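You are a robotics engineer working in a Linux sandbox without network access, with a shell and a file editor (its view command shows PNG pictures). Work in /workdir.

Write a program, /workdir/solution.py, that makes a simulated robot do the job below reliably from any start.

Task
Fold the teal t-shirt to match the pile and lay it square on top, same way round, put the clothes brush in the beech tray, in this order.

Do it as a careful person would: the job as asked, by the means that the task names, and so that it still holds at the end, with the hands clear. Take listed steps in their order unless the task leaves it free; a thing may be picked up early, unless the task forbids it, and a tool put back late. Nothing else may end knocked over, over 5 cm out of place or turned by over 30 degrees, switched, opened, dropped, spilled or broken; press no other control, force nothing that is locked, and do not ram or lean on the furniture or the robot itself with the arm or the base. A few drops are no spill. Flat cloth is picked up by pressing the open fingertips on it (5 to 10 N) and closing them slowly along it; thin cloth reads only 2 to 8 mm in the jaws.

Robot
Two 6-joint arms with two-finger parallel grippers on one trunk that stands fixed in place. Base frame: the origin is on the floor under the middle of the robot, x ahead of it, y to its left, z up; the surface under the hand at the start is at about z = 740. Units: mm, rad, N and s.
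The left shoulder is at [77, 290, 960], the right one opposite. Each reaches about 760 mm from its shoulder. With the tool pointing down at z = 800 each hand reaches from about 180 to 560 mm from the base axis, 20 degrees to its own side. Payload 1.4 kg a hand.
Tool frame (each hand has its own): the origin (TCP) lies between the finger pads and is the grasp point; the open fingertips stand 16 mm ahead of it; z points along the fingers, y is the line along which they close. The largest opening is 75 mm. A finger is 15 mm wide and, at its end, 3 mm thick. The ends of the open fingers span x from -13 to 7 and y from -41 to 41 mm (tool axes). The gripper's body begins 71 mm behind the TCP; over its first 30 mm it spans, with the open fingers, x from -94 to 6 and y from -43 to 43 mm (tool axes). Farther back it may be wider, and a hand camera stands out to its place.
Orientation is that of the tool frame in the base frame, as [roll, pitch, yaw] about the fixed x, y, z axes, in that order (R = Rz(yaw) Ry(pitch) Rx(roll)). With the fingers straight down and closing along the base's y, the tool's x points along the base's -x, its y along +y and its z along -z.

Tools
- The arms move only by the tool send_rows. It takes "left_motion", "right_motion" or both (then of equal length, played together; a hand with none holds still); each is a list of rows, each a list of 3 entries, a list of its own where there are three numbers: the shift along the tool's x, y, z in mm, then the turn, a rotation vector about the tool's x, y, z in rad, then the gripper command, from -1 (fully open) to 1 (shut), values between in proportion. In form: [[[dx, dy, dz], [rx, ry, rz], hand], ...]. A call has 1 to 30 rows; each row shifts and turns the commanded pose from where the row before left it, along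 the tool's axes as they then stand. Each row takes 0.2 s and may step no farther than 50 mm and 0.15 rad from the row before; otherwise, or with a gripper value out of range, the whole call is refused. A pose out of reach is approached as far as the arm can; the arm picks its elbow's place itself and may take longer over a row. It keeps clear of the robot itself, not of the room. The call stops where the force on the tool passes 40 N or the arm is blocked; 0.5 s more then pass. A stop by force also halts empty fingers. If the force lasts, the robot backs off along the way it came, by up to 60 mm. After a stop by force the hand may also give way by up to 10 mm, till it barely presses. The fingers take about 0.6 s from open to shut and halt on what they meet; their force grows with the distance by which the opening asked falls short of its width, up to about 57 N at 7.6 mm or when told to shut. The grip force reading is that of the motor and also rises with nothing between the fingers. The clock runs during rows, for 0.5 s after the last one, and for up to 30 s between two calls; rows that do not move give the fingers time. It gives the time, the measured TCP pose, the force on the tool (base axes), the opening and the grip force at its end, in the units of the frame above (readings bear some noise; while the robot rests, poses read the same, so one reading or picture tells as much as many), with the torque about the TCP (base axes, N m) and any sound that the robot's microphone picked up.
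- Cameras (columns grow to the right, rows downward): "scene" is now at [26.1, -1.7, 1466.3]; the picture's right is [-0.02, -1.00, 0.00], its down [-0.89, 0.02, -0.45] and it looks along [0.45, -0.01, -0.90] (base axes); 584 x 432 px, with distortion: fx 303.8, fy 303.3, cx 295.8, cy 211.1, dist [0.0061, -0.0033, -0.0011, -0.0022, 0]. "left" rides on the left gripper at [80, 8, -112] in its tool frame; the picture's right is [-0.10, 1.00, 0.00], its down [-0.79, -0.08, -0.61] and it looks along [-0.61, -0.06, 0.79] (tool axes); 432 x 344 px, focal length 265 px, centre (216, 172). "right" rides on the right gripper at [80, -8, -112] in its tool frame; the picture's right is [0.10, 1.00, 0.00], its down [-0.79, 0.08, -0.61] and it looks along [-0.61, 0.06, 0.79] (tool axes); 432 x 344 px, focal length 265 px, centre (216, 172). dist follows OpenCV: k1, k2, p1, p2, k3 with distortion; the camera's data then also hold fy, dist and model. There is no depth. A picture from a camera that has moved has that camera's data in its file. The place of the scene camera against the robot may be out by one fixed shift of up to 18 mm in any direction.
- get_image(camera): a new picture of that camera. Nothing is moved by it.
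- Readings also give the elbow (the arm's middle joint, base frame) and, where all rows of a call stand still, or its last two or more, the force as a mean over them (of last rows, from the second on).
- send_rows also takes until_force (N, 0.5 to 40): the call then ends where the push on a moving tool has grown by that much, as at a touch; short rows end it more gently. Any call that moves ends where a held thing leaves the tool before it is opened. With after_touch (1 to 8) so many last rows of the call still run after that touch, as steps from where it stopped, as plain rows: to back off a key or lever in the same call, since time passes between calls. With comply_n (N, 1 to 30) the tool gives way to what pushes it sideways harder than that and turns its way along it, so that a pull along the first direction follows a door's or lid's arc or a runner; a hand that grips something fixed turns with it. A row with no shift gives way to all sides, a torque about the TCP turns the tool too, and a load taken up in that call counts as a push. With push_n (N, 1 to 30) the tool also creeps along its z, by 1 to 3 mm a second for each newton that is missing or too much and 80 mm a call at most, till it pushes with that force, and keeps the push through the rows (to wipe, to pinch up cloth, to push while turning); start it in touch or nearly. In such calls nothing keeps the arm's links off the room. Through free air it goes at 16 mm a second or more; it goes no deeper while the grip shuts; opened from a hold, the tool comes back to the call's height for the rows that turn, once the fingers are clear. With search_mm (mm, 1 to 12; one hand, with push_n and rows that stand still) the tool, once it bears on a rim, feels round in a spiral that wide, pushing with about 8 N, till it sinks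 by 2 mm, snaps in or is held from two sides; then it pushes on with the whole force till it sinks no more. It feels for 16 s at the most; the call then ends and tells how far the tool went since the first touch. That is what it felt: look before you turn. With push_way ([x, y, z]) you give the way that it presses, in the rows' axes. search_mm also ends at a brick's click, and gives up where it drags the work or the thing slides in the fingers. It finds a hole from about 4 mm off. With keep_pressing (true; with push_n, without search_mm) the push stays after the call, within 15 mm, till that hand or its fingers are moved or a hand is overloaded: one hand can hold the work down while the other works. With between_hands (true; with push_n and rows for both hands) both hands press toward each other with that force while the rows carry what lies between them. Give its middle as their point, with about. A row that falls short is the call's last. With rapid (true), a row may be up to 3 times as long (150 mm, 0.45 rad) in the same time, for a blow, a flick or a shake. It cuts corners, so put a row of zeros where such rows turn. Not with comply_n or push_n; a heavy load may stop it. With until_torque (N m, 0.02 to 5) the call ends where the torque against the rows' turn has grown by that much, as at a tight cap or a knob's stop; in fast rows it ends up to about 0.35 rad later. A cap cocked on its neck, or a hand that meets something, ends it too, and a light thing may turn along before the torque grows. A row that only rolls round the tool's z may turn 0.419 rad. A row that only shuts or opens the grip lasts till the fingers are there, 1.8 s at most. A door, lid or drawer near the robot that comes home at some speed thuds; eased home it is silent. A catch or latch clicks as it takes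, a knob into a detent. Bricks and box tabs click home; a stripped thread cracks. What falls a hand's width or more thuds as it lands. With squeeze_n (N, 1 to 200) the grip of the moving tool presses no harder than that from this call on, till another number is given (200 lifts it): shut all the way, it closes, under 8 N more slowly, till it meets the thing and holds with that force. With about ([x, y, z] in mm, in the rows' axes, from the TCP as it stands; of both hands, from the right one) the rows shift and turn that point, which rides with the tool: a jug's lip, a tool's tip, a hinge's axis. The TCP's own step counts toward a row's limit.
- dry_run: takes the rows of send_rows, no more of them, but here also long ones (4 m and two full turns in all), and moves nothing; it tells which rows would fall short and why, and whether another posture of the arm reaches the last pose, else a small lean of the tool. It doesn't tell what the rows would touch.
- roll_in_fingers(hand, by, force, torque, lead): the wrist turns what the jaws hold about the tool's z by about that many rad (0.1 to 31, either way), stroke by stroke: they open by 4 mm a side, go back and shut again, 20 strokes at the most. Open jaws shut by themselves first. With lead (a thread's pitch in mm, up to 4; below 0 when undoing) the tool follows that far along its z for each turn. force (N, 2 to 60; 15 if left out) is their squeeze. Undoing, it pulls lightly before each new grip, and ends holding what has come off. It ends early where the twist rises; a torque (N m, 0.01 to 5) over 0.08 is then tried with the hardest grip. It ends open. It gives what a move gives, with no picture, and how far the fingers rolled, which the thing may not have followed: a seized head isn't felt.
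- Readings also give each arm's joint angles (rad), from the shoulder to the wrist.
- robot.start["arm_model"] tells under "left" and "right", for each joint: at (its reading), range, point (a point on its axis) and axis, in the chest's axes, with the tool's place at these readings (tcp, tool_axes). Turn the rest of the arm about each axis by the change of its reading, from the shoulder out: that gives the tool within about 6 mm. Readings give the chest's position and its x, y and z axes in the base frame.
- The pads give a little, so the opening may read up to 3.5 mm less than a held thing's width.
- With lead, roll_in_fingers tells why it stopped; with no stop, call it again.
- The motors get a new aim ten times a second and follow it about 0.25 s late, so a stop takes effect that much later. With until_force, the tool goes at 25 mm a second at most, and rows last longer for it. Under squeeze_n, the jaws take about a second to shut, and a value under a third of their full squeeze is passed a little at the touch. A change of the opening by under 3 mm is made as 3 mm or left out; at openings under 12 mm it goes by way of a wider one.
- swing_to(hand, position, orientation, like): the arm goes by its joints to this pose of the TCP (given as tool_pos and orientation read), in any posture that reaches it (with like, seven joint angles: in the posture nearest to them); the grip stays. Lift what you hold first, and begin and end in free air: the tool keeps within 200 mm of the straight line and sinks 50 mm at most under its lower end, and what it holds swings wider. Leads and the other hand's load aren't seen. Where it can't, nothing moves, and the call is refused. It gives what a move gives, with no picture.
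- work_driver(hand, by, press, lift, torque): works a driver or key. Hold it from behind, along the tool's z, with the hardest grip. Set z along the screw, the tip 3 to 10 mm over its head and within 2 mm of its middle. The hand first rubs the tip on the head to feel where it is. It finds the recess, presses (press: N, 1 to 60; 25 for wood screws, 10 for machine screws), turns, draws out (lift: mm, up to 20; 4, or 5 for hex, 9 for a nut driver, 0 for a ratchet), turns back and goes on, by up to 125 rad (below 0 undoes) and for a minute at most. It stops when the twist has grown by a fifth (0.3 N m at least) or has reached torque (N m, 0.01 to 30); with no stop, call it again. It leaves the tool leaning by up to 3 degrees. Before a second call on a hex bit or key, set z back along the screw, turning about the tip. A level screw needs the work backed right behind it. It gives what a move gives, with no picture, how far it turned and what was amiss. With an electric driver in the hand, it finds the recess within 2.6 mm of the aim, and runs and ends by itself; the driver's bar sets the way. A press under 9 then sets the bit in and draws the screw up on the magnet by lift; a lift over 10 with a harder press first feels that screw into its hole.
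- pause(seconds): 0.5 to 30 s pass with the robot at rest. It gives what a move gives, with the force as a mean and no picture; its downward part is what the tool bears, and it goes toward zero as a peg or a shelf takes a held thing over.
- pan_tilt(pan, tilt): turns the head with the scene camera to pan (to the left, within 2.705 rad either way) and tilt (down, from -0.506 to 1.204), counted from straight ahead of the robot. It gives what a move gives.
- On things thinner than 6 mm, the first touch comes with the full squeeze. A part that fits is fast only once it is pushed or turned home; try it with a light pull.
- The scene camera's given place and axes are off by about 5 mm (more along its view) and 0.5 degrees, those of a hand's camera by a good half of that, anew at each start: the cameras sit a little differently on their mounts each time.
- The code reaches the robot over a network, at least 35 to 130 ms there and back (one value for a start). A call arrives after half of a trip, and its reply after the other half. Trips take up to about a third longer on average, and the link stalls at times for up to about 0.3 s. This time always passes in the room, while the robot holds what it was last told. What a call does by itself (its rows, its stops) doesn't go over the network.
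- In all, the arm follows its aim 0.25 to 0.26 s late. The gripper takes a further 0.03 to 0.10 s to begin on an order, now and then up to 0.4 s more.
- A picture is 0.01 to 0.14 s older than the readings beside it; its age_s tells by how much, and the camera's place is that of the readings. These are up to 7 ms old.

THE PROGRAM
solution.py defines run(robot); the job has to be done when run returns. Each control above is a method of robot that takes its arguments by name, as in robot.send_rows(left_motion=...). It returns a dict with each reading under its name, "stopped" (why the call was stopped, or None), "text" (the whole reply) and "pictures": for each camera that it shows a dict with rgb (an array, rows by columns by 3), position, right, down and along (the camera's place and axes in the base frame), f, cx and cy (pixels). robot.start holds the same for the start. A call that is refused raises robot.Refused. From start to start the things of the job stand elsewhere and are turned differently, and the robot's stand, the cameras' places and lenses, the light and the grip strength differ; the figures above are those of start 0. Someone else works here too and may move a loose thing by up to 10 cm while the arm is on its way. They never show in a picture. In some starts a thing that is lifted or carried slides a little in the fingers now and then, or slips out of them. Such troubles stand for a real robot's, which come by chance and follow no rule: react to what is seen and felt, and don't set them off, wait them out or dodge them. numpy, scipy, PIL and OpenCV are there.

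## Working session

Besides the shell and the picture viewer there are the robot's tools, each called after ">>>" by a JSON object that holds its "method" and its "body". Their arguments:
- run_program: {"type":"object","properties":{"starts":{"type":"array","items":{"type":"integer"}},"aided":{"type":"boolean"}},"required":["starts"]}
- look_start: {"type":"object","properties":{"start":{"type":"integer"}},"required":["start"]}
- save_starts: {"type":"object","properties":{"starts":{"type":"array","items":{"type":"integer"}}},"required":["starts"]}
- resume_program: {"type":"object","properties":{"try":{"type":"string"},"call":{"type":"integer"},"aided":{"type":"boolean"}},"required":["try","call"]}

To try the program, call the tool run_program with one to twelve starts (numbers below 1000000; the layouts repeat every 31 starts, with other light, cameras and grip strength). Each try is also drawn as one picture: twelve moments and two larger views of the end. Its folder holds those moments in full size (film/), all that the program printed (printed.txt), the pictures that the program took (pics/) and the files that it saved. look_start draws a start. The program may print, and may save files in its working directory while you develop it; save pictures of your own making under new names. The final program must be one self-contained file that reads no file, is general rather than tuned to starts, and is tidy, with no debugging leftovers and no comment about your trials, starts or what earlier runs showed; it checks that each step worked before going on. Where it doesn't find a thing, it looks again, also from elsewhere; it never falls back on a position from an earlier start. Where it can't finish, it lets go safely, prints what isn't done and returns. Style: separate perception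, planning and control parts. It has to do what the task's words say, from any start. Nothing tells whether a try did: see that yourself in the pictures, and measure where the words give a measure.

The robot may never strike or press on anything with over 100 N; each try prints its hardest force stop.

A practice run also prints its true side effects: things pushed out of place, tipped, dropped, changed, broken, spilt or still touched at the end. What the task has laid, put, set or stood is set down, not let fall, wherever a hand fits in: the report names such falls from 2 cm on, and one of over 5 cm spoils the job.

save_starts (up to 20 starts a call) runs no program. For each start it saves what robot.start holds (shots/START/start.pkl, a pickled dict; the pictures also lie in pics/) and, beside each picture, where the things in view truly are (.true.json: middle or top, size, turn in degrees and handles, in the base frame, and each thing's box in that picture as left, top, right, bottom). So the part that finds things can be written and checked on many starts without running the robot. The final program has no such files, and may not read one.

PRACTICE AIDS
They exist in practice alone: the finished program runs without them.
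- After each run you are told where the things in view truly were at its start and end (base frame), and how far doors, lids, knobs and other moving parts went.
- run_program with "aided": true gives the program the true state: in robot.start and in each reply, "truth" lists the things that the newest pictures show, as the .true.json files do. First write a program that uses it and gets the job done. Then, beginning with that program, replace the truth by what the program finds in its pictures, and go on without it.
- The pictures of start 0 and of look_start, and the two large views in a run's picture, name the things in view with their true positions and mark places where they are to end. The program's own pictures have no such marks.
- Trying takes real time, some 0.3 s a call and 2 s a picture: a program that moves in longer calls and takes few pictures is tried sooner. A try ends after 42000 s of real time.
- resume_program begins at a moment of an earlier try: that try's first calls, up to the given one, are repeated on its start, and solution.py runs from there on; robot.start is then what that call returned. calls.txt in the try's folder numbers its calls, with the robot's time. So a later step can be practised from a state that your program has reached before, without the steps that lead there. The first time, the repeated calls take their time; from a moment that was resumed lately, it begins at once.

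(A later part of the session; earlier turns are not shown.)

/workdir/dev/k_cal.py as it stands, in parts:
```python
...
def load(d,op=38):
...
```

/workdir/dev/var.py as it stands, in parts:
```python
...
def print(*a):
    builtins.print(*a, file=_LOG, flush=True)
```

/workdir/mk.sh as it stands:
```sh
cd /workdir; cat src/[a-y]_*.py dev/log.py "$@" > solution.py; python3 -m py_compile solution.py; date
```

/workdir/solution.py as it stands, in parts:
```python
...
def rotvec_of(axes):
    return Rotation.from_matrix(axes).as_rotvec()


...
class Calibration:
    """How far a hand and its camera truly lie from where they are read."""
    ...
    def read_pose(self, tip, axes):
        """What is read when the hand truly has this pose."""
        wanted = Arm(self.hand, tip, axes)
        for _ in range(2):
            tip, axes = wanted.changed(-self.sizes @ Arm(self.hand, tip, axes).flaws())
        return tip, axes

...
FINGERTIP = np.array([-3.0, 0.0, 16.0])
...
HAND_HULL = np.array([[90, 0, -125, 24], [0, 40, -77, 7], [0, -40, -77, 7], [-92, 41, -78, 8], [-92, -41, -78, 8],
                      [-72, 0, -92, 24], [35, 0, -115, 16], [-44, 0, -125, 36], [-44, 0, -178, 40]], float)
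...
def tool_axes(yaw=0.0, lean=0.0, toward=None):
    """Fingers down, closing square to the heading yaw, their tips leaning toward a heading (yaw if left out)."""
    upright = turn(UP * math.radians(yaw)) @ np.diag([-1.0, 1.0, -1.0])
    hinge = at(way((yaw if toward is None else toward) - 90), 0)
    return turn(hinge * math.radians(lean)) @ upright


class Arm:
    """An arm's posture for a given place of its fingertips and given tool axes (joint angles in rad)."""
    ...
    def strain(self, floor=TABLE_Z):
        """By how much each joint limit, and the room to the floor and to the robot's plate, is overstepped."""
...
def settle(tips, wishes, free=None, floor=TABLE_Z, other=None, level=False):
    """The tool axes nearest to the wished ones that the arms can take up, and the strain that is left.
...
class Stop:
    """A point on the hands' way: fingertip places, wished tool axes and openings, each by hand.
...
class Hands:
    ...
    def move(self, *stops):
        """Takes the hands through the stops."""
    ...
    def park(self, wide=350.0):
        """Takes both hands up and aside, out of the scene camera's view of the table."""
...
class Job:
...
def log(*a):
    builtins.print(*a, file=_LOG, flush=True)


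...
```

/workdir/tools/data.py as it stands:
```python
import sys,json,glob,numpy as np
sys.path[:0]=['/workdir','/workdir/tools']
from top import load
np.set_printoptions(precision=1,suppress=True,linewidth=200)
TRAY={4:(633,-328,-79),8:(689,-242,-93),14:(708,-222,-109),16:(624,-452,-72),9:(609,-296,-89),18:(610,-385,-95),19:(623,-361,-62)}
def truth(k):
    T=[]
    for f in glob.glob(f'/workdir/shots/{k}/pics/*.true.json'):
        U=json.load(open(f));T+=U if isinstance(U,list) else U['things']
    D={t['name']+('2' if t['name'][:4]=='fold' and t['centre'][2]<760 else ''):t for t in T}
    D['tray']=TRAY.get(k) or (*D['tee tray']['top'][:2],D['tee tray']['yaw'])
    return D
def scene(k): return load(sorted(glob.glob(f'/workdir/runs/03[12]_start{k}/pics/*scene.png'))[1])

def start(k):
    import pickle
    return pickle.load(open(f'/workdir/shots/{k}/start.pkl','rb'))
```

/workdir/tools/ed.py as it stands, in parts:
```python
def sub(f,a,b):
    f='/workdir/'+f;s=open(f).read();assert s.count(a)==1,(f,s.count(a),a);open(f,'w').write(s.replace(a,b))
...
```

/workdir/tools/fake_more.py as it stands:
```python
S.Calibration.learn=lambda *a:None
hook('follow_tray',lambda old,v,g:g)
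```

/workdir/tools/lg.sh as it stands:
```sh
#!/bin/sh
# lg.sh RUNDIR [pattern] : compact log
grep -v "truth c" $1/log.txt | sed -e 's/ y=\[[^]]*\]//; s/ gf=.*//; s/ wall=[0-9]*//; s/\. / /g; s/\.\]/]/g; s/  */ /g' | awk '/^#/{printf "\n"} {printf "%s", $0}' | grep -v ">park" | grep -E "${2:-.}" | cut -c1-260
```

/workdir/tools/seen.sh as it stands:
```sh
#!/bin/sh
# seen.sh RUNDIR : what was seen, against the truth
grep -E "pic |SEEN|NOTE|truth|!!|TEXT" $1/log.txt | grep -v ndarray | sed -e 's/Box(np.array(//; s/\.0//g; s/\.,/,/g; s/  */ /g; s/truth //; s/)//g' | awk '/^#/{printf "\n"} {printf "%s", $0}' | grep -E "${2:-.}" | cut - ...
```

```bash
cd /workdir && cat tools/fake.py; python3 - <<'E'
import sys;sys.path.insert(0,'tools')
from data import *
for k in range(20):
    D=truth(k);p=D['folded teal t-shirt'];s=D['teal t-shirt']
    print(k,'pile',p['centre'][:2],p['yaw']+90,'tray',np.round(D['tray']),'shirt',s['centre'][:2],'neck',s['neck'][:2],'brush',D['clothes brush']['centre'][:2] if 'clothes brush' in D else None)
E
```

```text
"""Runs solution.py on a kinematic stand-in, to catch slips of the pen and poses out of reach."""
import sys,pickle,numpy as np,importlib.util,time
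sys.path.insert(0,'/workdir/tools')
import data
from scipy.spatial.transform import Rotation as Rot
import solution as S
def margin(a): return min((516.2-a.stretch)/100,2.059-a.lift,3.054-a.bend,1.536-abs(a.nod),1.536-abs(a.sway),2.059-abs(a.roll))
class Fake:
    class Refused(Exception):pass
    def __init__(s,k):
        s.start=data.start(k);s.d=dict(s.start);s.p=data.scene(k)
    def send_rows(s,**a):
        s.d=dict(s.d);A={}
        n=len(a.get('left_motion',a.get('right_motion')))
        for h in('left','right'):
            p=np.array(s.d[h+'_tool_pos']);R=Rot.from_euler('xyz',s.d[h+'_orientation']).as_matrix()
            if h+'_motion' not in a: A[h]=[S.Arm(h,p+R@S.FINGERTIP,R)]*n;continue
            rows=a[h+'_motion'];assert len(rows)<=30
            A[h]=[]
            for d,r,g in rows:
                assert np.linalg.norm(d)<=50 and np.linalg.norm(r)<=.15 and abs(g)<=1,(d,r,g)
                p=p+R@d;R=R@Rot.from_rotvec(r).as_matrix();A[h].append(S.Arm(h,p+R@S.FINGERTIP,R))
            w=min(A[h],key=margin)
            if margin(w)<0: print('   !! OUT OF REACH',S._where(),h,round(margin(w),2),w.tip.round(),np.round([w.stretch,w.bend,w.nod,w.sway,w.roll],2).tolist())
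            w=max(A[h],key=lambda a:a.strain(700)[6:].max());b=w.strain(700)[6:].max()*120
            if b>6 and w.tip[2]>735: print('   !! PLATE',S._where(),h,round(b),w.tip.round())
            y=min((a.spheres()[0][:,1]-a.spheres()[1]).min() for a in A[h])
            if y<s.wall+8: print('   !! WALL',S._where(),round(y-s.wall))
            s.d[h+'_tool_pos']=p;s.d[h+'_orientation']=Rot.from_matrix(R).as_euler('xyz');s.d[h+'_opening']=max(38 if 'brush' in S._where() else 3,(1-g)*37.5);s.d[h+'_grasp_force']=57*(g>.99)
        g=[l.gaps_to(r).min() for l,r in zip(A['left'],A['right'])];i=int(np.argmin(g))
        if g[i]<15: print('   !! GAP',S._where(),round(g[i]),A['left'][i].tip.round(),A['right'][i].tip.round())
        s.d['time_s']=round(s.d['time_s']+.2*n+.6,1)
        return s.d
    def get_image(s,camera): return dict(s.d,pictures={camera:s.p})
    def pan_tilt(s,**k): return s.d
    def pause(s,**k): return s.d
def outline(b):
    c=b.corners();return np.vstack([np.linspace(c[i],c[(i+1)%4],int(S.norm(c[i]-c[(i+1)%4])/1.5)) for i in range(4)])
W={}
def hook(name,f,obj=S):
    old=getattr(obj,name);setattr(obj,name,lambda *a,**k:f(old,*a,**k))
def sb(old,self,hand,brush,goal,*a,**k):
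    r=old(self,hand,brush,goal,*a,**k);W['brush']=goal
    if hand=='right': print('   tilt',round(np.degrees(np.arccos(-self.hands.aim[hand][1][2,2]))),'end')
    return r
hook('shift_brush',sb,S.Job)
hook('find_brush',lambda old,v:W.get('brush') or old(v))
hook('wrap_course',lambda old,h,s:(W.update(strip=S.Box(s.point(10,0),s.heading,(482,205))),old(h,s))[1])
hook('find_shirt',lambda old,v,p:outline(W['strip']) if 'strip' in W else old(v,p)+W.get('drag',0))
def pc(old,p,arcs,**k):
    q=p
    for a in arcs:q=S.arc(q,*a)
    W['pile']=q;k['topped'] or print('   arcs end',p.middle.round(),round(p.heading),np.round(arcs).tolist(),q.middle.round(),round(q.heading),q.corners()[2].round());return old(p,arcs,**k)
hook('push_course',pc)
hook('follow_pile',lambda old,v,g,*a:S.replace(W.pop("pile",g),size=S.PILE.size))
exec(open('/workdir/tools/fake_more.py').read())
if __name__=='__main__':
    for k in sys.argv[1:]:
        W.clear();r=Fake(int(k));r.wall=data.truth(int(k))['folded teal t-shirt']['centre'][1]-278;t=time.time();S.run(r);print('== end',k,r.d['time_s'],'cpu',round(time.time()-t))
0 pile [306.0, -395.0] -1.0 tray [ 519. -367.  -95.] shirt [384.0, 37.0] neck [573.0, 9.0] brush [303.0, 333.0]
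1 pile [311.0, -351.0] 5.0 tray [ 575. -381.  -78.] shirt [438.0, 56.0] neck [627.0, 27.0] brush [266.0, 273.0]
2 pile [313.0, -376.0] 3.0 tray [ 524. -376.  -88.] shirt [422.0, 66.0] neck [611.0, 35.0] brush [289.0, 319.0]
3 pile [411.0, -357.0] 1.0 tray [ 750. -297. -105.] shirt [497.0, 57.0] neck [686.0, 24.0] brush [392.0, 383.0]
4 pile [359.0, -341.0] 0.0 tray [ 633 -328  -79] shirt [450.0, 96.0] neck [639.0, 68.0] brush [423.0, 406.0]
5 pile [361.0, -311.0] 1.0 tray [ 617. -215. -110.] shirt [434.0, 87.0] neck [623.0, 59.0] brush [455.0, 420.0]
6 pile [310.0, -354.0] -2.0 tray [ 619. -286. -120.] shirt [453.0, 49.0] neck [639.0, 5.0] brush [281.0, 395.0]
7 pile [307.0, -304.0] 1.0 tray [ 550. -203. -100.] shirt [425.0, 80.0] neck [614.0, 46.0] brush [424.0, 396.0]
8 pile [357.0, -292.0] -1.0 tray [ 689 -242  -93] shirt [499.0, 105.0] neck [691.0, 101.0] brush [487.0, 446.0]
9 pile [312.0, -393.0] 6.0 tray [ 609 -296  -89] shirt [384.0, -13.0] neck [573.0, -41.0] brush [549.0, 315.0]
10 pile [312.0, -294.0] 2.0 tray [ 531. -172. -100.] shirt [380.0, 161.0] neck [570.0, 134.0] brush [310.0, 463.0]
11 pile [411.0, -302.0] -1.0 tray [ 664. -284. -102.] shirt [516.0, 96.0] neck [705.0, 65.0] brush [431.0, 441.0]
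12 pile [361.0, -416.0] 1.0 tray [ 625. -296.  -76.] shirt [434.0, 37.0] neck [623.0, 9.0] brush [429.0, 329.0]
13 pile [361.0, -343.0] 3.0 tray [ 651. -310. -110.] shirt [429.0, 52.0] neck [618.0, 22.0] brush [400.0, 425.0]
14 pile [361.0, -311.0] 1.0 tray [ 708 -222 -109] shirt [453.0, 79.0] neck [642.0, 50.0] brush [371.0, 373.0]
15 pile [301.0, -420.0] 2.0 tray [ 617. -312.  -53.] shirt [370.0, -20.0] neck [560.0, -45.0] brush [351.0, 287.0]
16 pile [357.0, -476.0] 3.0 tray [ 624 -452  -72] shirt [509.0, -53.0] neck [697.0, -88.0] brush [460.0, 302.0]
17 pile [356.0, -302.0] 2.0 tray [ 601. -346. -100.] shirt [468.0, 86.0] neck [658.0, 65.0] brush [445.0, 414.0]
18 pile [305.0, -397.0] 1.0 tray [ 610 -385  -95] shirt [384.0, -13.0] neck [573.0, -41.0] brush [454.0, 258.0]
19 pile [362.0, -475.0] -1.0 tray [ 623 -361  -62] shirt [464.0, -69.0] neck [653.0, -98.0] brush [366.0, 276.0]
```

```bash
cd /workdir && grep -A12 "^#66" runs/037_start2/log.txt | cut -c1-700; echo; grep -A18 "^#66" runs/037_start1/log.txt | cut -c1-300; grep -h -B3 "TEXT" runs/036_start1/log.txt | cut -c1-600 | head -20; grep -h -B2 "TEXT" runs/037_start[07]/log.txt | cut -c1-600 | awk 'NR<=3 || (NR>=17&&NR<=19)'
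```

```text
#66 pic scene fetch_pile>push_pile>see_pile
   truth clothes [284.0, 540.0, 756.0] 81.0
   truth folded  [277.0, -181.0, 771.0] 40.0
   truth folded  [273.0, -184.0, 750.0] 38.0
   SEEN pile Box(np.array([279., -182]), 39.2, (234, 204))
#67 fetch_pile t=130.9 wall=473 
    l tip=[305. -29. 809.] err=[-0. -1. 58.] rot=0 z=[-0.05 -0.53 -0.85] y=[ 1.  -0.1  0. ] F=[-1.  1.  1.] op=56.2 gf=0
    r tip=[ 249. -342.  821.] err=[-3. -1. 75.] rot=1 z=[ 0.01  0.17 -0.99] y=[ 1.   -0.09 -0.  ] F=[0. 1. 2.] op=55.0 gf=0
   TEXT ["right hand out of reach, approached as far as the arm can: row 18 (row 18: the arm would meet the robot's body; short by 17.0 mm and 0.0 rad)"]
#68 fetch_pile t=132.7 wall=474 
    l tip=[308. -31. 916.] err=[ 3. -2. 56.] rot=0 z=[-0.05 -0.53 -0.85] y=[ 0.99 -0.1   0.01] F=[-0.  0. -1.] op=56.2 gf=0
    r tip=[ 247. -340.  858.] err=[-2.  2. -2.] rot=0 z=[ 0.01  0.18 -0.98] y=[ 0.99 -0.1  -0.01] F=[-1. -0. -3.] op=55.0 gf=0
#69 fetch_pile>see_pile>park t=136.7 wall=477 

#66 pic scene fetch_pile>push_pile>see_pile
   truth clothes [283.0, 531.0, 756.0] 260.0
   truth folded  [262.0, -207.0, 771.0] 42.0
   truth folded  [258.0, -209.0, 750.0] 40.0
   SEEN pile Box(np.array([264., -207]), 41.5, (234, 204))
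#67 fetch_pile t=132.5 wall=470 
    l tip=[284. -51. 750.] err=[-0.  1. -1.] rot=1 z=[-0.02 -0.53 -0.85] y=[ 1.   -0.06  0.01] F=[0. 1. 2.] op=56.4 gf=0
    r tip=[ 240. -367.  745.] err=[-3. -0. -2.] rot=1 z=[ 0.    0.17 -0.98] y=[ 1.   -0.06 -0.01] F=[-1. -0.  2.] op=56.2 gf=0
#68 fetch_pile t=134.3 wall=473 
    l tip=[282. -75. 750.] err=[-0.  2.  0.] rot=0 z=[-0.04 -0.53 -0.85] y=[ 1.   -0.06 -0.  ] F=[-2.  4.  2.] op=56.4 gf=0
    r tip=[ 242. -344.  744.] err=[-3. -1. -1.] rot=1 z=[ 0.    0.16 -0.99] y=[ 1.   -0.05 -0.  ] F=[-0. -3. -1.] op=56.2 gf=1
#69 fetch_pile t=136.1 wall=476 
    l tip=[283. -68. 748.] err=[ 1. -1. -1.] rot=1 z=[ 0.05 -0.53 -0.85] y=[1.   0.09 0.  ] F=[ 2.  1. -1.] op=55.6 gf=0
    r tip=[ 279. -335.  743.] err=[-10.   0.  -2.] rot=2 z=[-0.05  0.16 -0.99] y=[ 0.99  0.12 -0.03] F=[-2. -2.  1.] op=56.2 gf=1
#70 fetch_pile t=137.6 wall=478 
    l tip=[286. -58. 749.] err=[ 3.  2. -0.] rot=1 z=[ 0.17 -0.5  -0.85] y=[0.95 0.31 0.01] F=[ 3. -1. -2.] op=55.6 gf=1
    r tip=[ 339. -320.  744.] err=[-8. -0. -1.] rot=2 z=[-0.08  0.15 -0.98] y=[ 0.94  0.33 -0.03] F=[-2. -2. -1.] op=56.2 gf=1
#71 fetch_pile t=139.0 wall=487 
    l tip=[286. -54. 749.] err=[ 1.  3. -1.] rot=0 z=[ 0.28 -0.45 -0.85] y=[0.86 0.51 0.  ] F=[ 1.  0. -2.] op=55.6 gf=0
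#64 fetch_pile t=128.2 wall=380 
    l tip=[311. -69. 809.] err=[ 1. -0. 57.] rot=0 z=[-0.09 -0.52 -0.85] y=[ 0.98 -0.19  0.01] F=[0. 0. 2.] op=54.8 gf=0
    r tip=[ 225. -376.  814.] err=[-3. -1. 68.] rot=1 z=[ 0.02  0.17 -0.99] y=[ 0.98 -0.19 -0.01] F=[0. 0. 3.] op=55.9 gf=0
   TEXT ["right hand out of reach, approached as far as the arm can: row 19 (row 19: the arm would meet the robot's body; short by 13.0 mm and 0.0 rad)"]
#65 fetch_pile t=129.0 wall=381 
    l tip=[309. -69. 805.] err=[ 4. 24. 65.] rot=0 z=[-0.1  -0.51 -0.85] y=[ 0.98 -0.19  0.  ] F=[-0.  1.  1.] op=54.8 gf=0
    r tip=[ 224. -376.  813.] err=[ -8. -24.  79.] rot=1 z=[ 0.02  0.17 -0.99] y=[ 0.98 -0.19 -0.01] F=[ 1. -0.  1.] op=55.9 gf=0
   TEXT ["right hand out of reach, approached as far as the arm can: row 1 (row 1: the arm would meet the robot's body; short by 8.0 mm and 0.0 rad)"]
#66 fetch_pile t=129.8 wall=382 
    l tip=[309. -72. 805.] err=[17.  1. 66.] rot=13 z=[-0.09 -0.52 -0.85] y=[ 0.98 -0.18  0.  ] F=[ 2. -3.  0.] op=54.8 gf=0
    r tip=[ 224. -376.  813.] err=[-60. -34.  79.] rot=14 z=[ 0.02  0.17 -0.99] y=[ 0.98 -0.19 -0.01] F=[0. 0. 1.] op=55.9 gf=0
   TEXT ["right hand out of reach, approached as far as the arm can: row 1 (row 1: the arm would meet the robot's body; short by 30.0 mm and 0.035 rad)"]
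#68 fetch_pile>push_pile t=131.9 wall=519 
    r tip=[172. -87. 864.] err=[  2.  -6. 116.] rot=45 z=[ 0.08 -0.1  -0.99] y=[-0.88 -0.48 -0.02] F=[-0. -2.  1.] op=75.1 gf=0
   TEXT ["right hand out of reach, approached as far as the arm can: row 3 (row 3: the arm would meet the robot's body; short by 7.0 mm and 0.052 rad)"]
#64 fetch_pile>push_pile t=126.1 wall=484 
    r tip=[164. -90. 862.] err=[  3.  -5. 114.] rot=51 z=[ 0.07 -0.08 -0.99] y=[-0.84 -0.54 -0.02] F=[ 1. -3.  0.] op=74.8 gf=0
   TEXT ["right hand out of reach, approached as far as the arm can: row 3 (row 3: the arm would meet the robot's body; short by 3.0 mm and 0.017 rad)"]
```

```bash
cd /workdir && ls runs/037_start2/film; cat tools/fake_more.py; python3 - <<'E'
import cv2,glob
im=cv2.imread('runs/037_start2/film.png');print(im.shape)
cv2.imwrite('v/a.png',im[im.shape[0]//2:])
E
```

```text
00_0s.png
01_11s.png
02_24s.png
03_43s.png
04_65s.png
05_73s.png
06_99s.png
07_105s.png
08_126s.png
09_137s.png
10_138s.png
11_140s.png
S.Calibration.learn=lambda *a:None
hook('follow_tray',lambda old,v,g:g)
(1000, 1280, 3)
```

View /workdir/v/a.png

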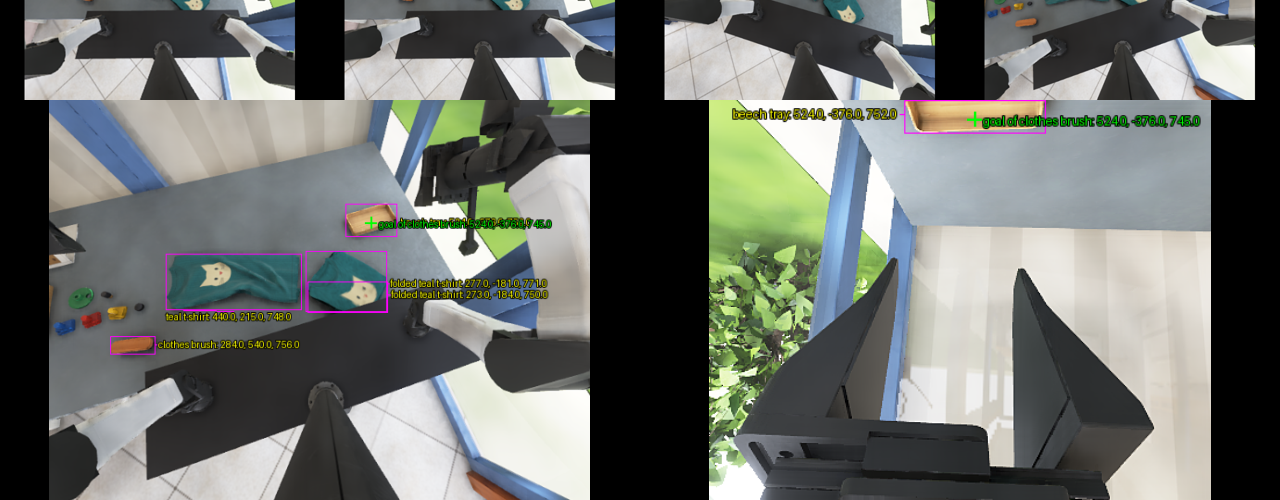

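```bash
cd /workdir
for k in 1 3 5 8 12 13 17; do echo "== $k $(grep -m1 'SEEN pile' runs/037_start$k/log.txt | cut -c27-50)"; sh tools/seen.sh runs/037_start$k "return" | sed 's/pic scene.*756\]//' | cut -c1-300 | head -7; done; sh tools/lg.sh runs/037_start12 return | cut -c1-220; ls dev; cat dev/e22.py | head -30
```

```text
== 1 [313., -349]), 3.5, (234
#92  260 folded [327, -207, 771] -3 folded [340, -191, 750] 5 SEEN pile [333, -203], -6.9, (234, 204 NOTE plan_arcs [[-74, -6], [-74, 16]]
#104  260 folded [298, -363, 771] -12 folded [309, -357, 750] -5 SEEN pile [294, -362], -10, (234, 204 NOTE find_brush [284, 531], 80, (118, 43 SEEN brush [284, 531], 80, (118, 43 SEEN tray [578, -378], -77.1, (191, 102
== 3 [412., -358]), 0.2, (234
#95  262 folded [429, -225, 771] -12 folded [426, -219, 750] -6 SEEN pile [431, -207], -7.6, (234, 204 NOTE plan_arcs [[-76, -2], [-76, 10]]
#107  262 folded [403, -370, 771] -14 folded [401, -367, 750] -9 SEEN pile [404, -360], -10.4, (234, 204 NOTE find_brush [297, 541], 81.4, (118, 43 SEEN brush [297, 541], 81.4, (118, 43 SEEN tray [753, -297], 75, (191, 102
== 5 [359., -308]), 0.6, (234
#89  261 folded [371, -204, 771] -8 folded [376, -194, 750] 0 SEEN pile [372, -195], -6.5, (234, 204 NOTE plan_arcs [[-57, -3], [-57, 10]]
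#99  261 folded [352, -326, 771] -15 folded [358, -322, 750] -8 SEEN pile [356, -316], -16.6, (234, 204 NOTE find_brush [283, 534], 80.6, (118, 43 SEEN brush [283, 534], 80.6, (118, 43 SEEN tray [615, -212], 70.5, (191, 102
== 8 [356., -291]), -2.3, (23
#107  80 folded [344, -202, 771] -12 folded [349, -196, 750] -3 SEEN pile [349, -199], -8.8, (234, 204 NOTE plan_arcs [[-46, 18], [-46, -10]]
#117  80 folded [346, -301, 771] -17 folded [351, -301, 750] -9 SEEN pile [352, -303], -12.9, (234, 204 NOTE find_brush [286, 533], 80.4, (118, 43 SEEN brush [286, 533], 80.4, (118, 43 SEEN tray [690, -241], 87.4, (191, 102
== 12 [361., -415]), 0.1, (234
#93  260 folded [367, -197, 771] -8 folded [372, -187, 750] 0 SEEN pile [370, -191], -7.8, (234, 204 NOTE plan_arcs [[-224, 10]]
#103  260 folded [347, -425, 771] -14 folded [352, -421, 750] -7 SEEN pile [348, -425], -13.5, (234, 204 NOTE find_brush [284, 547], 80, (118, 43 SEEN brush [284, 547], 80, (118, 43 SEEN tray [627, -294], -76.3, (191, 102
== 13 [362., -342]), 1.7, (234
#90  80 folded [374, -203, 771] -9 folded [379, -193, 750] -1 SEEN pile [377, -197], -8.5, (234, 204 NOTE plan_arcs [[-73, 0], [-73, 10]]
#102  80 folded [353, -354, 771] -14 folded [360, -349, 750] -7 SEEN pile [358, -347], -16.1, (234, 204 NOTE find_brush [283, 533], 79.9, (118, 43 SEEN brush [283, 533], 79.9, (118, 43 SEEN tray [653, -310], 69.8, (191, 102
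== 17 [356., -299]), 0.8, (234
#88  261 folded [361, -211, 771] -9 folded [372, -201, 750] 0 SEEN pile [368, -204], -11.2, (234, 204 NOTE plan_arcs [[-96, 11]]
#96  261 folded [346, -311, 771] -16 folded [358, -308, 750] -8 SEEN pile [354, -306], -17.8, (234, 204 NOTE find_brush [287, 527], 80.6, (118, 43 SEEN brush [287, 527], 80.6, (118, 43 SEEN tray [603, -345], 80.3, (191, 102
#85 return_pile t=188.1  l tip=[251 -57 749] err=[-1 1 -1] rot=1 z=[ 0.11 -0.4 -0.91] F=[-0 1 2] op=0.0 r tip=[ 462 -286 746] err=[-0 -1 -0] rot=0 z=[-0.2 0.05 -0.98] F=[0 0 1] op=0.0
#86 return_pile t=189.7  l tip=[268 -60 748] err=[-7 5 -0] rot=2 z=[ 0.08 -0.39 -0.92] F=[-5 3 3] op=0.0 r tip=[ 438 -281 742] err=[-2 -2 -2] rot=0 z=[-0.2 0.05 -0.98] F=[-0 -1 0] op=0.0
#87 return_pile t=191.1  l tip=[313 -51 750] err=[-0 0 2] rot=1 z=[ 0.11 -0.41 -0.91] F=[-4 3 1] op=0.0 r tip=[ 401 -306 742] err=[-6 0 -3] rot=1 z=[-0.19 0.1 -0.98] F=[ 4 -0 -1] op=0.0
#88 return_pile t=192.6  l tip=[359 -49 750] err=[ 3 -3 4] rot=1 z=[ 0.12 -0.42 -0.9 ] F=[-3 3 2] op=0.0 r tip=[ 360 -315 743] err=[-8 3 -2] rot=2 z=[-0.16 0.16 -0.97] F=[ 3 -1 -1] op=0.0
#89 return_pile t=194.0  l tip=[401 -58 749] err=[ 4 -6 5] rot=2 z=[ 0.13 -0.43 -0.89] F=[-4 3 2] op=0.0 r tip=[ 320 -308 745] err=[-6 5 -0] rot=2 z=[-0.1 0.2 -0.97] F=[ 2 -1 -2] op=0.0
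#90 return_pile t=195.4  l tip=[435 -76 748] err=[ 0 -8 5] rot=2 z=[ 0.12 -0.43 -0.89] F=[-6 5 2] op=0.0 r tip=[ 285 -292 745] err=[-4 5 0] rot=1 z=[-0.02 0.22 -0.97] F=[ 3 -2 -2] op=0.0
#91 return_pile t=197.9  l tip=[433 -41 858] err=[-1 3 -4] rot=1 z=[ 0.11 -0.4 -0.91] F=[-3 2 -1] op=0.0 r tip=[ 291 -318 859] err=[1 2 0] rot=0 z=[-0.01 0.21 -0.98] F=[-2 1 -1] op=0.0
#93 pic scene return_pile>see_pile truth folded [367.0, -197.0, 771.0] -8.0 truth folded [372.0, -187.0, 750.0] 0.0 SEEN pile Box(np.array([370., -191]), -7.8, (234, 204)) NOTE plan_arcs [[-224.0, 10.0]]
#94 return_pile>push_pile t=206.9  r tip=[385 -37 749] err=[-0 3 1] rot=1 z=[-0.03 -0.3 -0.95] F=[-1 -0 0] op=74.9
#95 return_pile>push_pile t=209.0  r tip=[377 -85 743] err=[-3 -5 -1] rot=1 z=[-0.06 -0.32 -0.95] F=[ 2 3 -1] op=74.9
#96 return_pile>push_pile t=210.4  r tip=[ 366 -132 743] err=[-4 -6 -1] rot=1 z=[-0.05 -0.32 -0.95] F=[ 2 4 -1] op=74.9
#97 return_pile>push_pile t=212.0  r tip=[ 357 -189 744] err=[-4 -4 -1] rot=1 z=[-0.03 -0.32 -0.95] F=[ 2 3 -2] op=74.9
#98 return_pile>push_pile t=213.7  r tip=[ 351 -247 746] err=[-3 -3 0] rot=1 z=[-0.02 -0.31 -0.95] F=[ 2 3 -1] op=74.9
#99 return_pile>push_pile t=215.3  r tip=[ 347 -305 744] err=[-2 -2 -0] rot=1 z=[ 0 -0.31 -0.95] F=[ 2 3 -2] op=74.9
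#100 return_pile>push_pile t=216.7  r tip=[ 353 -287 748] err=[4 3 3] rot=1 z=[ 0.03 -0.3 -0.95] F=[ 0 -1 2] op=74.9
#101 return_pile>push_pile t=218.4  r tip=[ 348 -264 861] err=[-0 -0 1] rot=1 z=[ 0.02 -0.31 -0.95] F=[-1 -2 -1] op=74.9
#103 pic scene return_pile>push_pile>see_pile truth folded [347.0, -425.0, 771.0] -14.0 truth folded [352.0, -421.0, 750.0] -7.0 SEEN pile Box(np.array([348., -425]), -13.5, (234, 204)) NOTE find_brush Box(np.array([284.
ctl0.py
ctl1.py
e1.py
e10.py
e11.py
e12.py
e13.py
e14.py
e15.py
e16.py
e17.py
e18.py
e19.py
e2.py
e20.py
e21.py
e22.py
e23.py
e3.py
e4.py
e5.py
e6.py
e7.py
e8.py
e9.py
g1.py
g2.py
g3.py
g4.py
g5.py
jp.py
k_cal.py
kin.py
kin2.py
log.py
steps.py
var.py


def run(robot):
    job = Job(robot)
    c, e = job.hands, job.eyes
    job.pile = e.find("pile", find_pile)
    m = job.see_shirt(False).mean(0)
    for h in HANDS:
        s = SIDE[h]
        r = heading(m - arm_base(h))
        def go(yaw, lean, z, back, off=(0, 0, 0), toward=None, pic=True):
            c.move(Stop({h: at(m - back * way(yaw), z) + off}, {h: tool_axes(yaw, lean, toward)}, 75, pace=45))
            if pic:
                e.picture(h)
        go(r, 0, 900, -20)
        robot.pause(seconds=1.0)
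        e.picture(h)
        go(r, 20, 930, -70, pic=False)
        go(r, 0, 900, -20)
        go(r, -20, 870, 30, pic=False)
        go(r, 0, 900, -20)
        go(r + 30, 20, 900, -20, at(50 * way(r + 90), 0), r + 90, pic=False)
        go(r, 0, 900, -20)
        go(r - 30, 20, 900, -20, at(50 * way(r - 90), 0), r - 90, pic=False)
        go(r, 0, 900, -20)
        go(r + 70, 0, 900, 0)
        go(r - 70, 0, 900, 0)
        go(r, 30, 900, -150)
        go(r, 0, 830, 30)
        go(r, -25, 930, 80)
```

```bash
cd /workdir && cat > dev/e24.py <<'E'


def run(robot):
    job = Job(robot)
    c = job.hands
    c.park()

    def dry(h, poses):
        tip0, ax0 = c.sent[h]
        rows = []
        for tip, ax in poses:
            rows.append([(ax0.T @ (tip - ax @ FINGERTIP - tip0) + FINGERTIP).tolist(), rotvec_of(ax0.T @ ax).tolist(), -0.5])
            tip0, ax0 = tip, ax
        return robot.dry_run(**{h + "_motion": rows})["text"]

    def limit(h, y, ax, mode):
        lo, hi = 160.0, 288.0
        for _ in range(5):
            x = (lo + hi) / 2
            P = [(320, y, 880), (x, y, 880), (x, y, 830), (x, y, 790), (x, y, 745)] if mode == 0 else [(320, y, 880), (320, y, 745), (x, y, 745)]
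            t = dry(h, [(np.array(p, float), ax) for p in P])
            if "short by" in t:
                lo = x
            else:
                hi = x
        return hi

    ax = tool_axes(-96, -10)
    c.move(Stop({"right": np.array([320., -340, 880])}, {"right": ax}, 56))
    log(dry("right", [(np.array([200., -340, 880]), ax), (np.array([200., -340, 745]), ax)]))
    log(dry("right", [(np.array([300., -340, 745]), ax)]))
    for y in (-300, -345, -390):
        for yaw in (-115, -100, -85, -70, -55):
            log("right", y, yaw, [limit("right", y, tool_axes(yaw, -10), m) for m in (0, 1)])
    for lean in (0, -22):
        log("right lean", lean, [limit("right", -345, tool_axes(yaw, lean), 0) for yaw in (-100, -85, -70)])
    c.park()
    c.move(Stop({"left": np.array([320., -60, 880])}, {"left": tool_axes(-75, 25)}, 0))
    for yaw, lean in ((-75, 25), (-75, 40), (-100, 32), (-60, 32)):
        log("left", yaw, lean, [limit("left", -60, tool_axes(yaw, lean), m) for m in (0, 1)])
E
sh mk.sh dev/e24.py; python3 - <<'E'
import sys,pickle;sys.path.insert(0,'tools')
from data import *
from solution import *
for k in (0,1,2,3,5,7,8,10,12,13,17):
    x=pickle.load(open(f'runs/037_start{k}/data.pkl','rb'))[-1]
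    c=Calibration('right');c.mount,c.sizes=x['cal']['right']
    p,R=c.read_pose(np.array([250.,-342,800]),tool_axes(-96,-10));print(k,p,np.degrees(rotvec_of(R@tool_axes(-96,-10).T)),p-90*R[:,2])
E
```

```text
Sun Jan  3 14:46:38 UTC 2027
0 [ 247.5 -343.9  800.5] [ 0.7 -0.3 -2.8] [ 244.6 -360.5  888.9]
1 [ 246.8 -334.8  798.6] [1.3 3.7 0.2] [ 251.  -352.3  886.7]
2 [ 230.4 -342.3  793.2] [-1.  -2.  -3.4] [ 224.8 -356.   882. ]
3 [ 244.1 -344.6  796.2] [-2.1  1.1  0. ] [ 244.1 -356.9  885.4]
5 [ 245.4 -341.2  797.4] [-0.1  1.1 -0.7] [ 245.2 -356.6  886. ]
7 [ 247.7 -340.5  797.3] [ 0.4  3.3 -4.2] [ 250.  -356.6  885.8]
8 [ 244.4 -340.6  797.6] [-1.8  1.2  3.2] [ 245.4 -353.3  886.7]
10 [ 250.7 -343.5  801.3] [ 0.1 -1.7 -0.8] [ 246.2 -359.2  889.8]
12 [ 245.3 -347.4  800.7] [-0.3 -2.2 -1. ] [ 239.9 -362.3  889.3]
13 [ 246.  -345.2  798.7] [-0.9 -1.  -0.9] [ 242.6 -359.4  887.5]
17 [ 245.8 -342.8  799.7] [ 0.7 -2.2  0.5] [ 240.9 -359.4  888. ]
```

>>> {"method": "run_program", "body": {"starts": [2], "aided": true}}

```text
start 2: the program ran to its end; ended at 29 s after 226 calls; force stops 0; side effects: none; picture: runs/038_start2/film.png
truly, at the start (base frame, mm): teal t-shirt middle [422.0, 66.0, 747.0], its own corners (two of the hem, then the upper outer ends) [[260.0, 229.0, 742.0], [238.0, -55.0, 742.0], [453.0, -174.0, 742.0], [537.0, 290.0, 742.0]], the middle of its top edge [611.0, 35.0, 746.0], 67% lying open; clothes brush middle [289.0, 319.0, 756.0], turned -147.0 degrees; tee tray top [524.0, -376.0, 745.0], turned -88.0 degrees; folded teal t-shirt middle [313.0, -376.0, 771.0], turned -87.0 degrees; folded teal t-shirt middle [311.0, -371.0, 750.0], turned -90.0 degrees; beech tray middle [524.0, -376.0, 752.0], turned -88.0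 degrees
truly, at the end (base frame, mm): teal t-shirt middle [422.0, 66.0, 747.0], its own corners (two of the hem, then the upper outer ends) [[260.0, 229.0, 742.0], [238.0, -55.0, 742.0], [453.0, -174.0, 742.0], [537.0, 290.0, 742.0]], the middle of its top edge [611.0, 35.0, 746.0], 67% lying open; clothes brush middle [289.0, 319.0, 756.0], turned -147.0 degrees; tee tray top [524.0, -376.0, 745.0], turned -88.0 degrees; folded teal t-shirt middle [313.0, -376.0, 771.0], turned -87.0 degrees; folded teal t-shirt middle [311.0, -371.0, 750.0], turned -90.0 degrees; beech tray middle [524.0, -376.0, 752.0], turned -88.0 degrees
```

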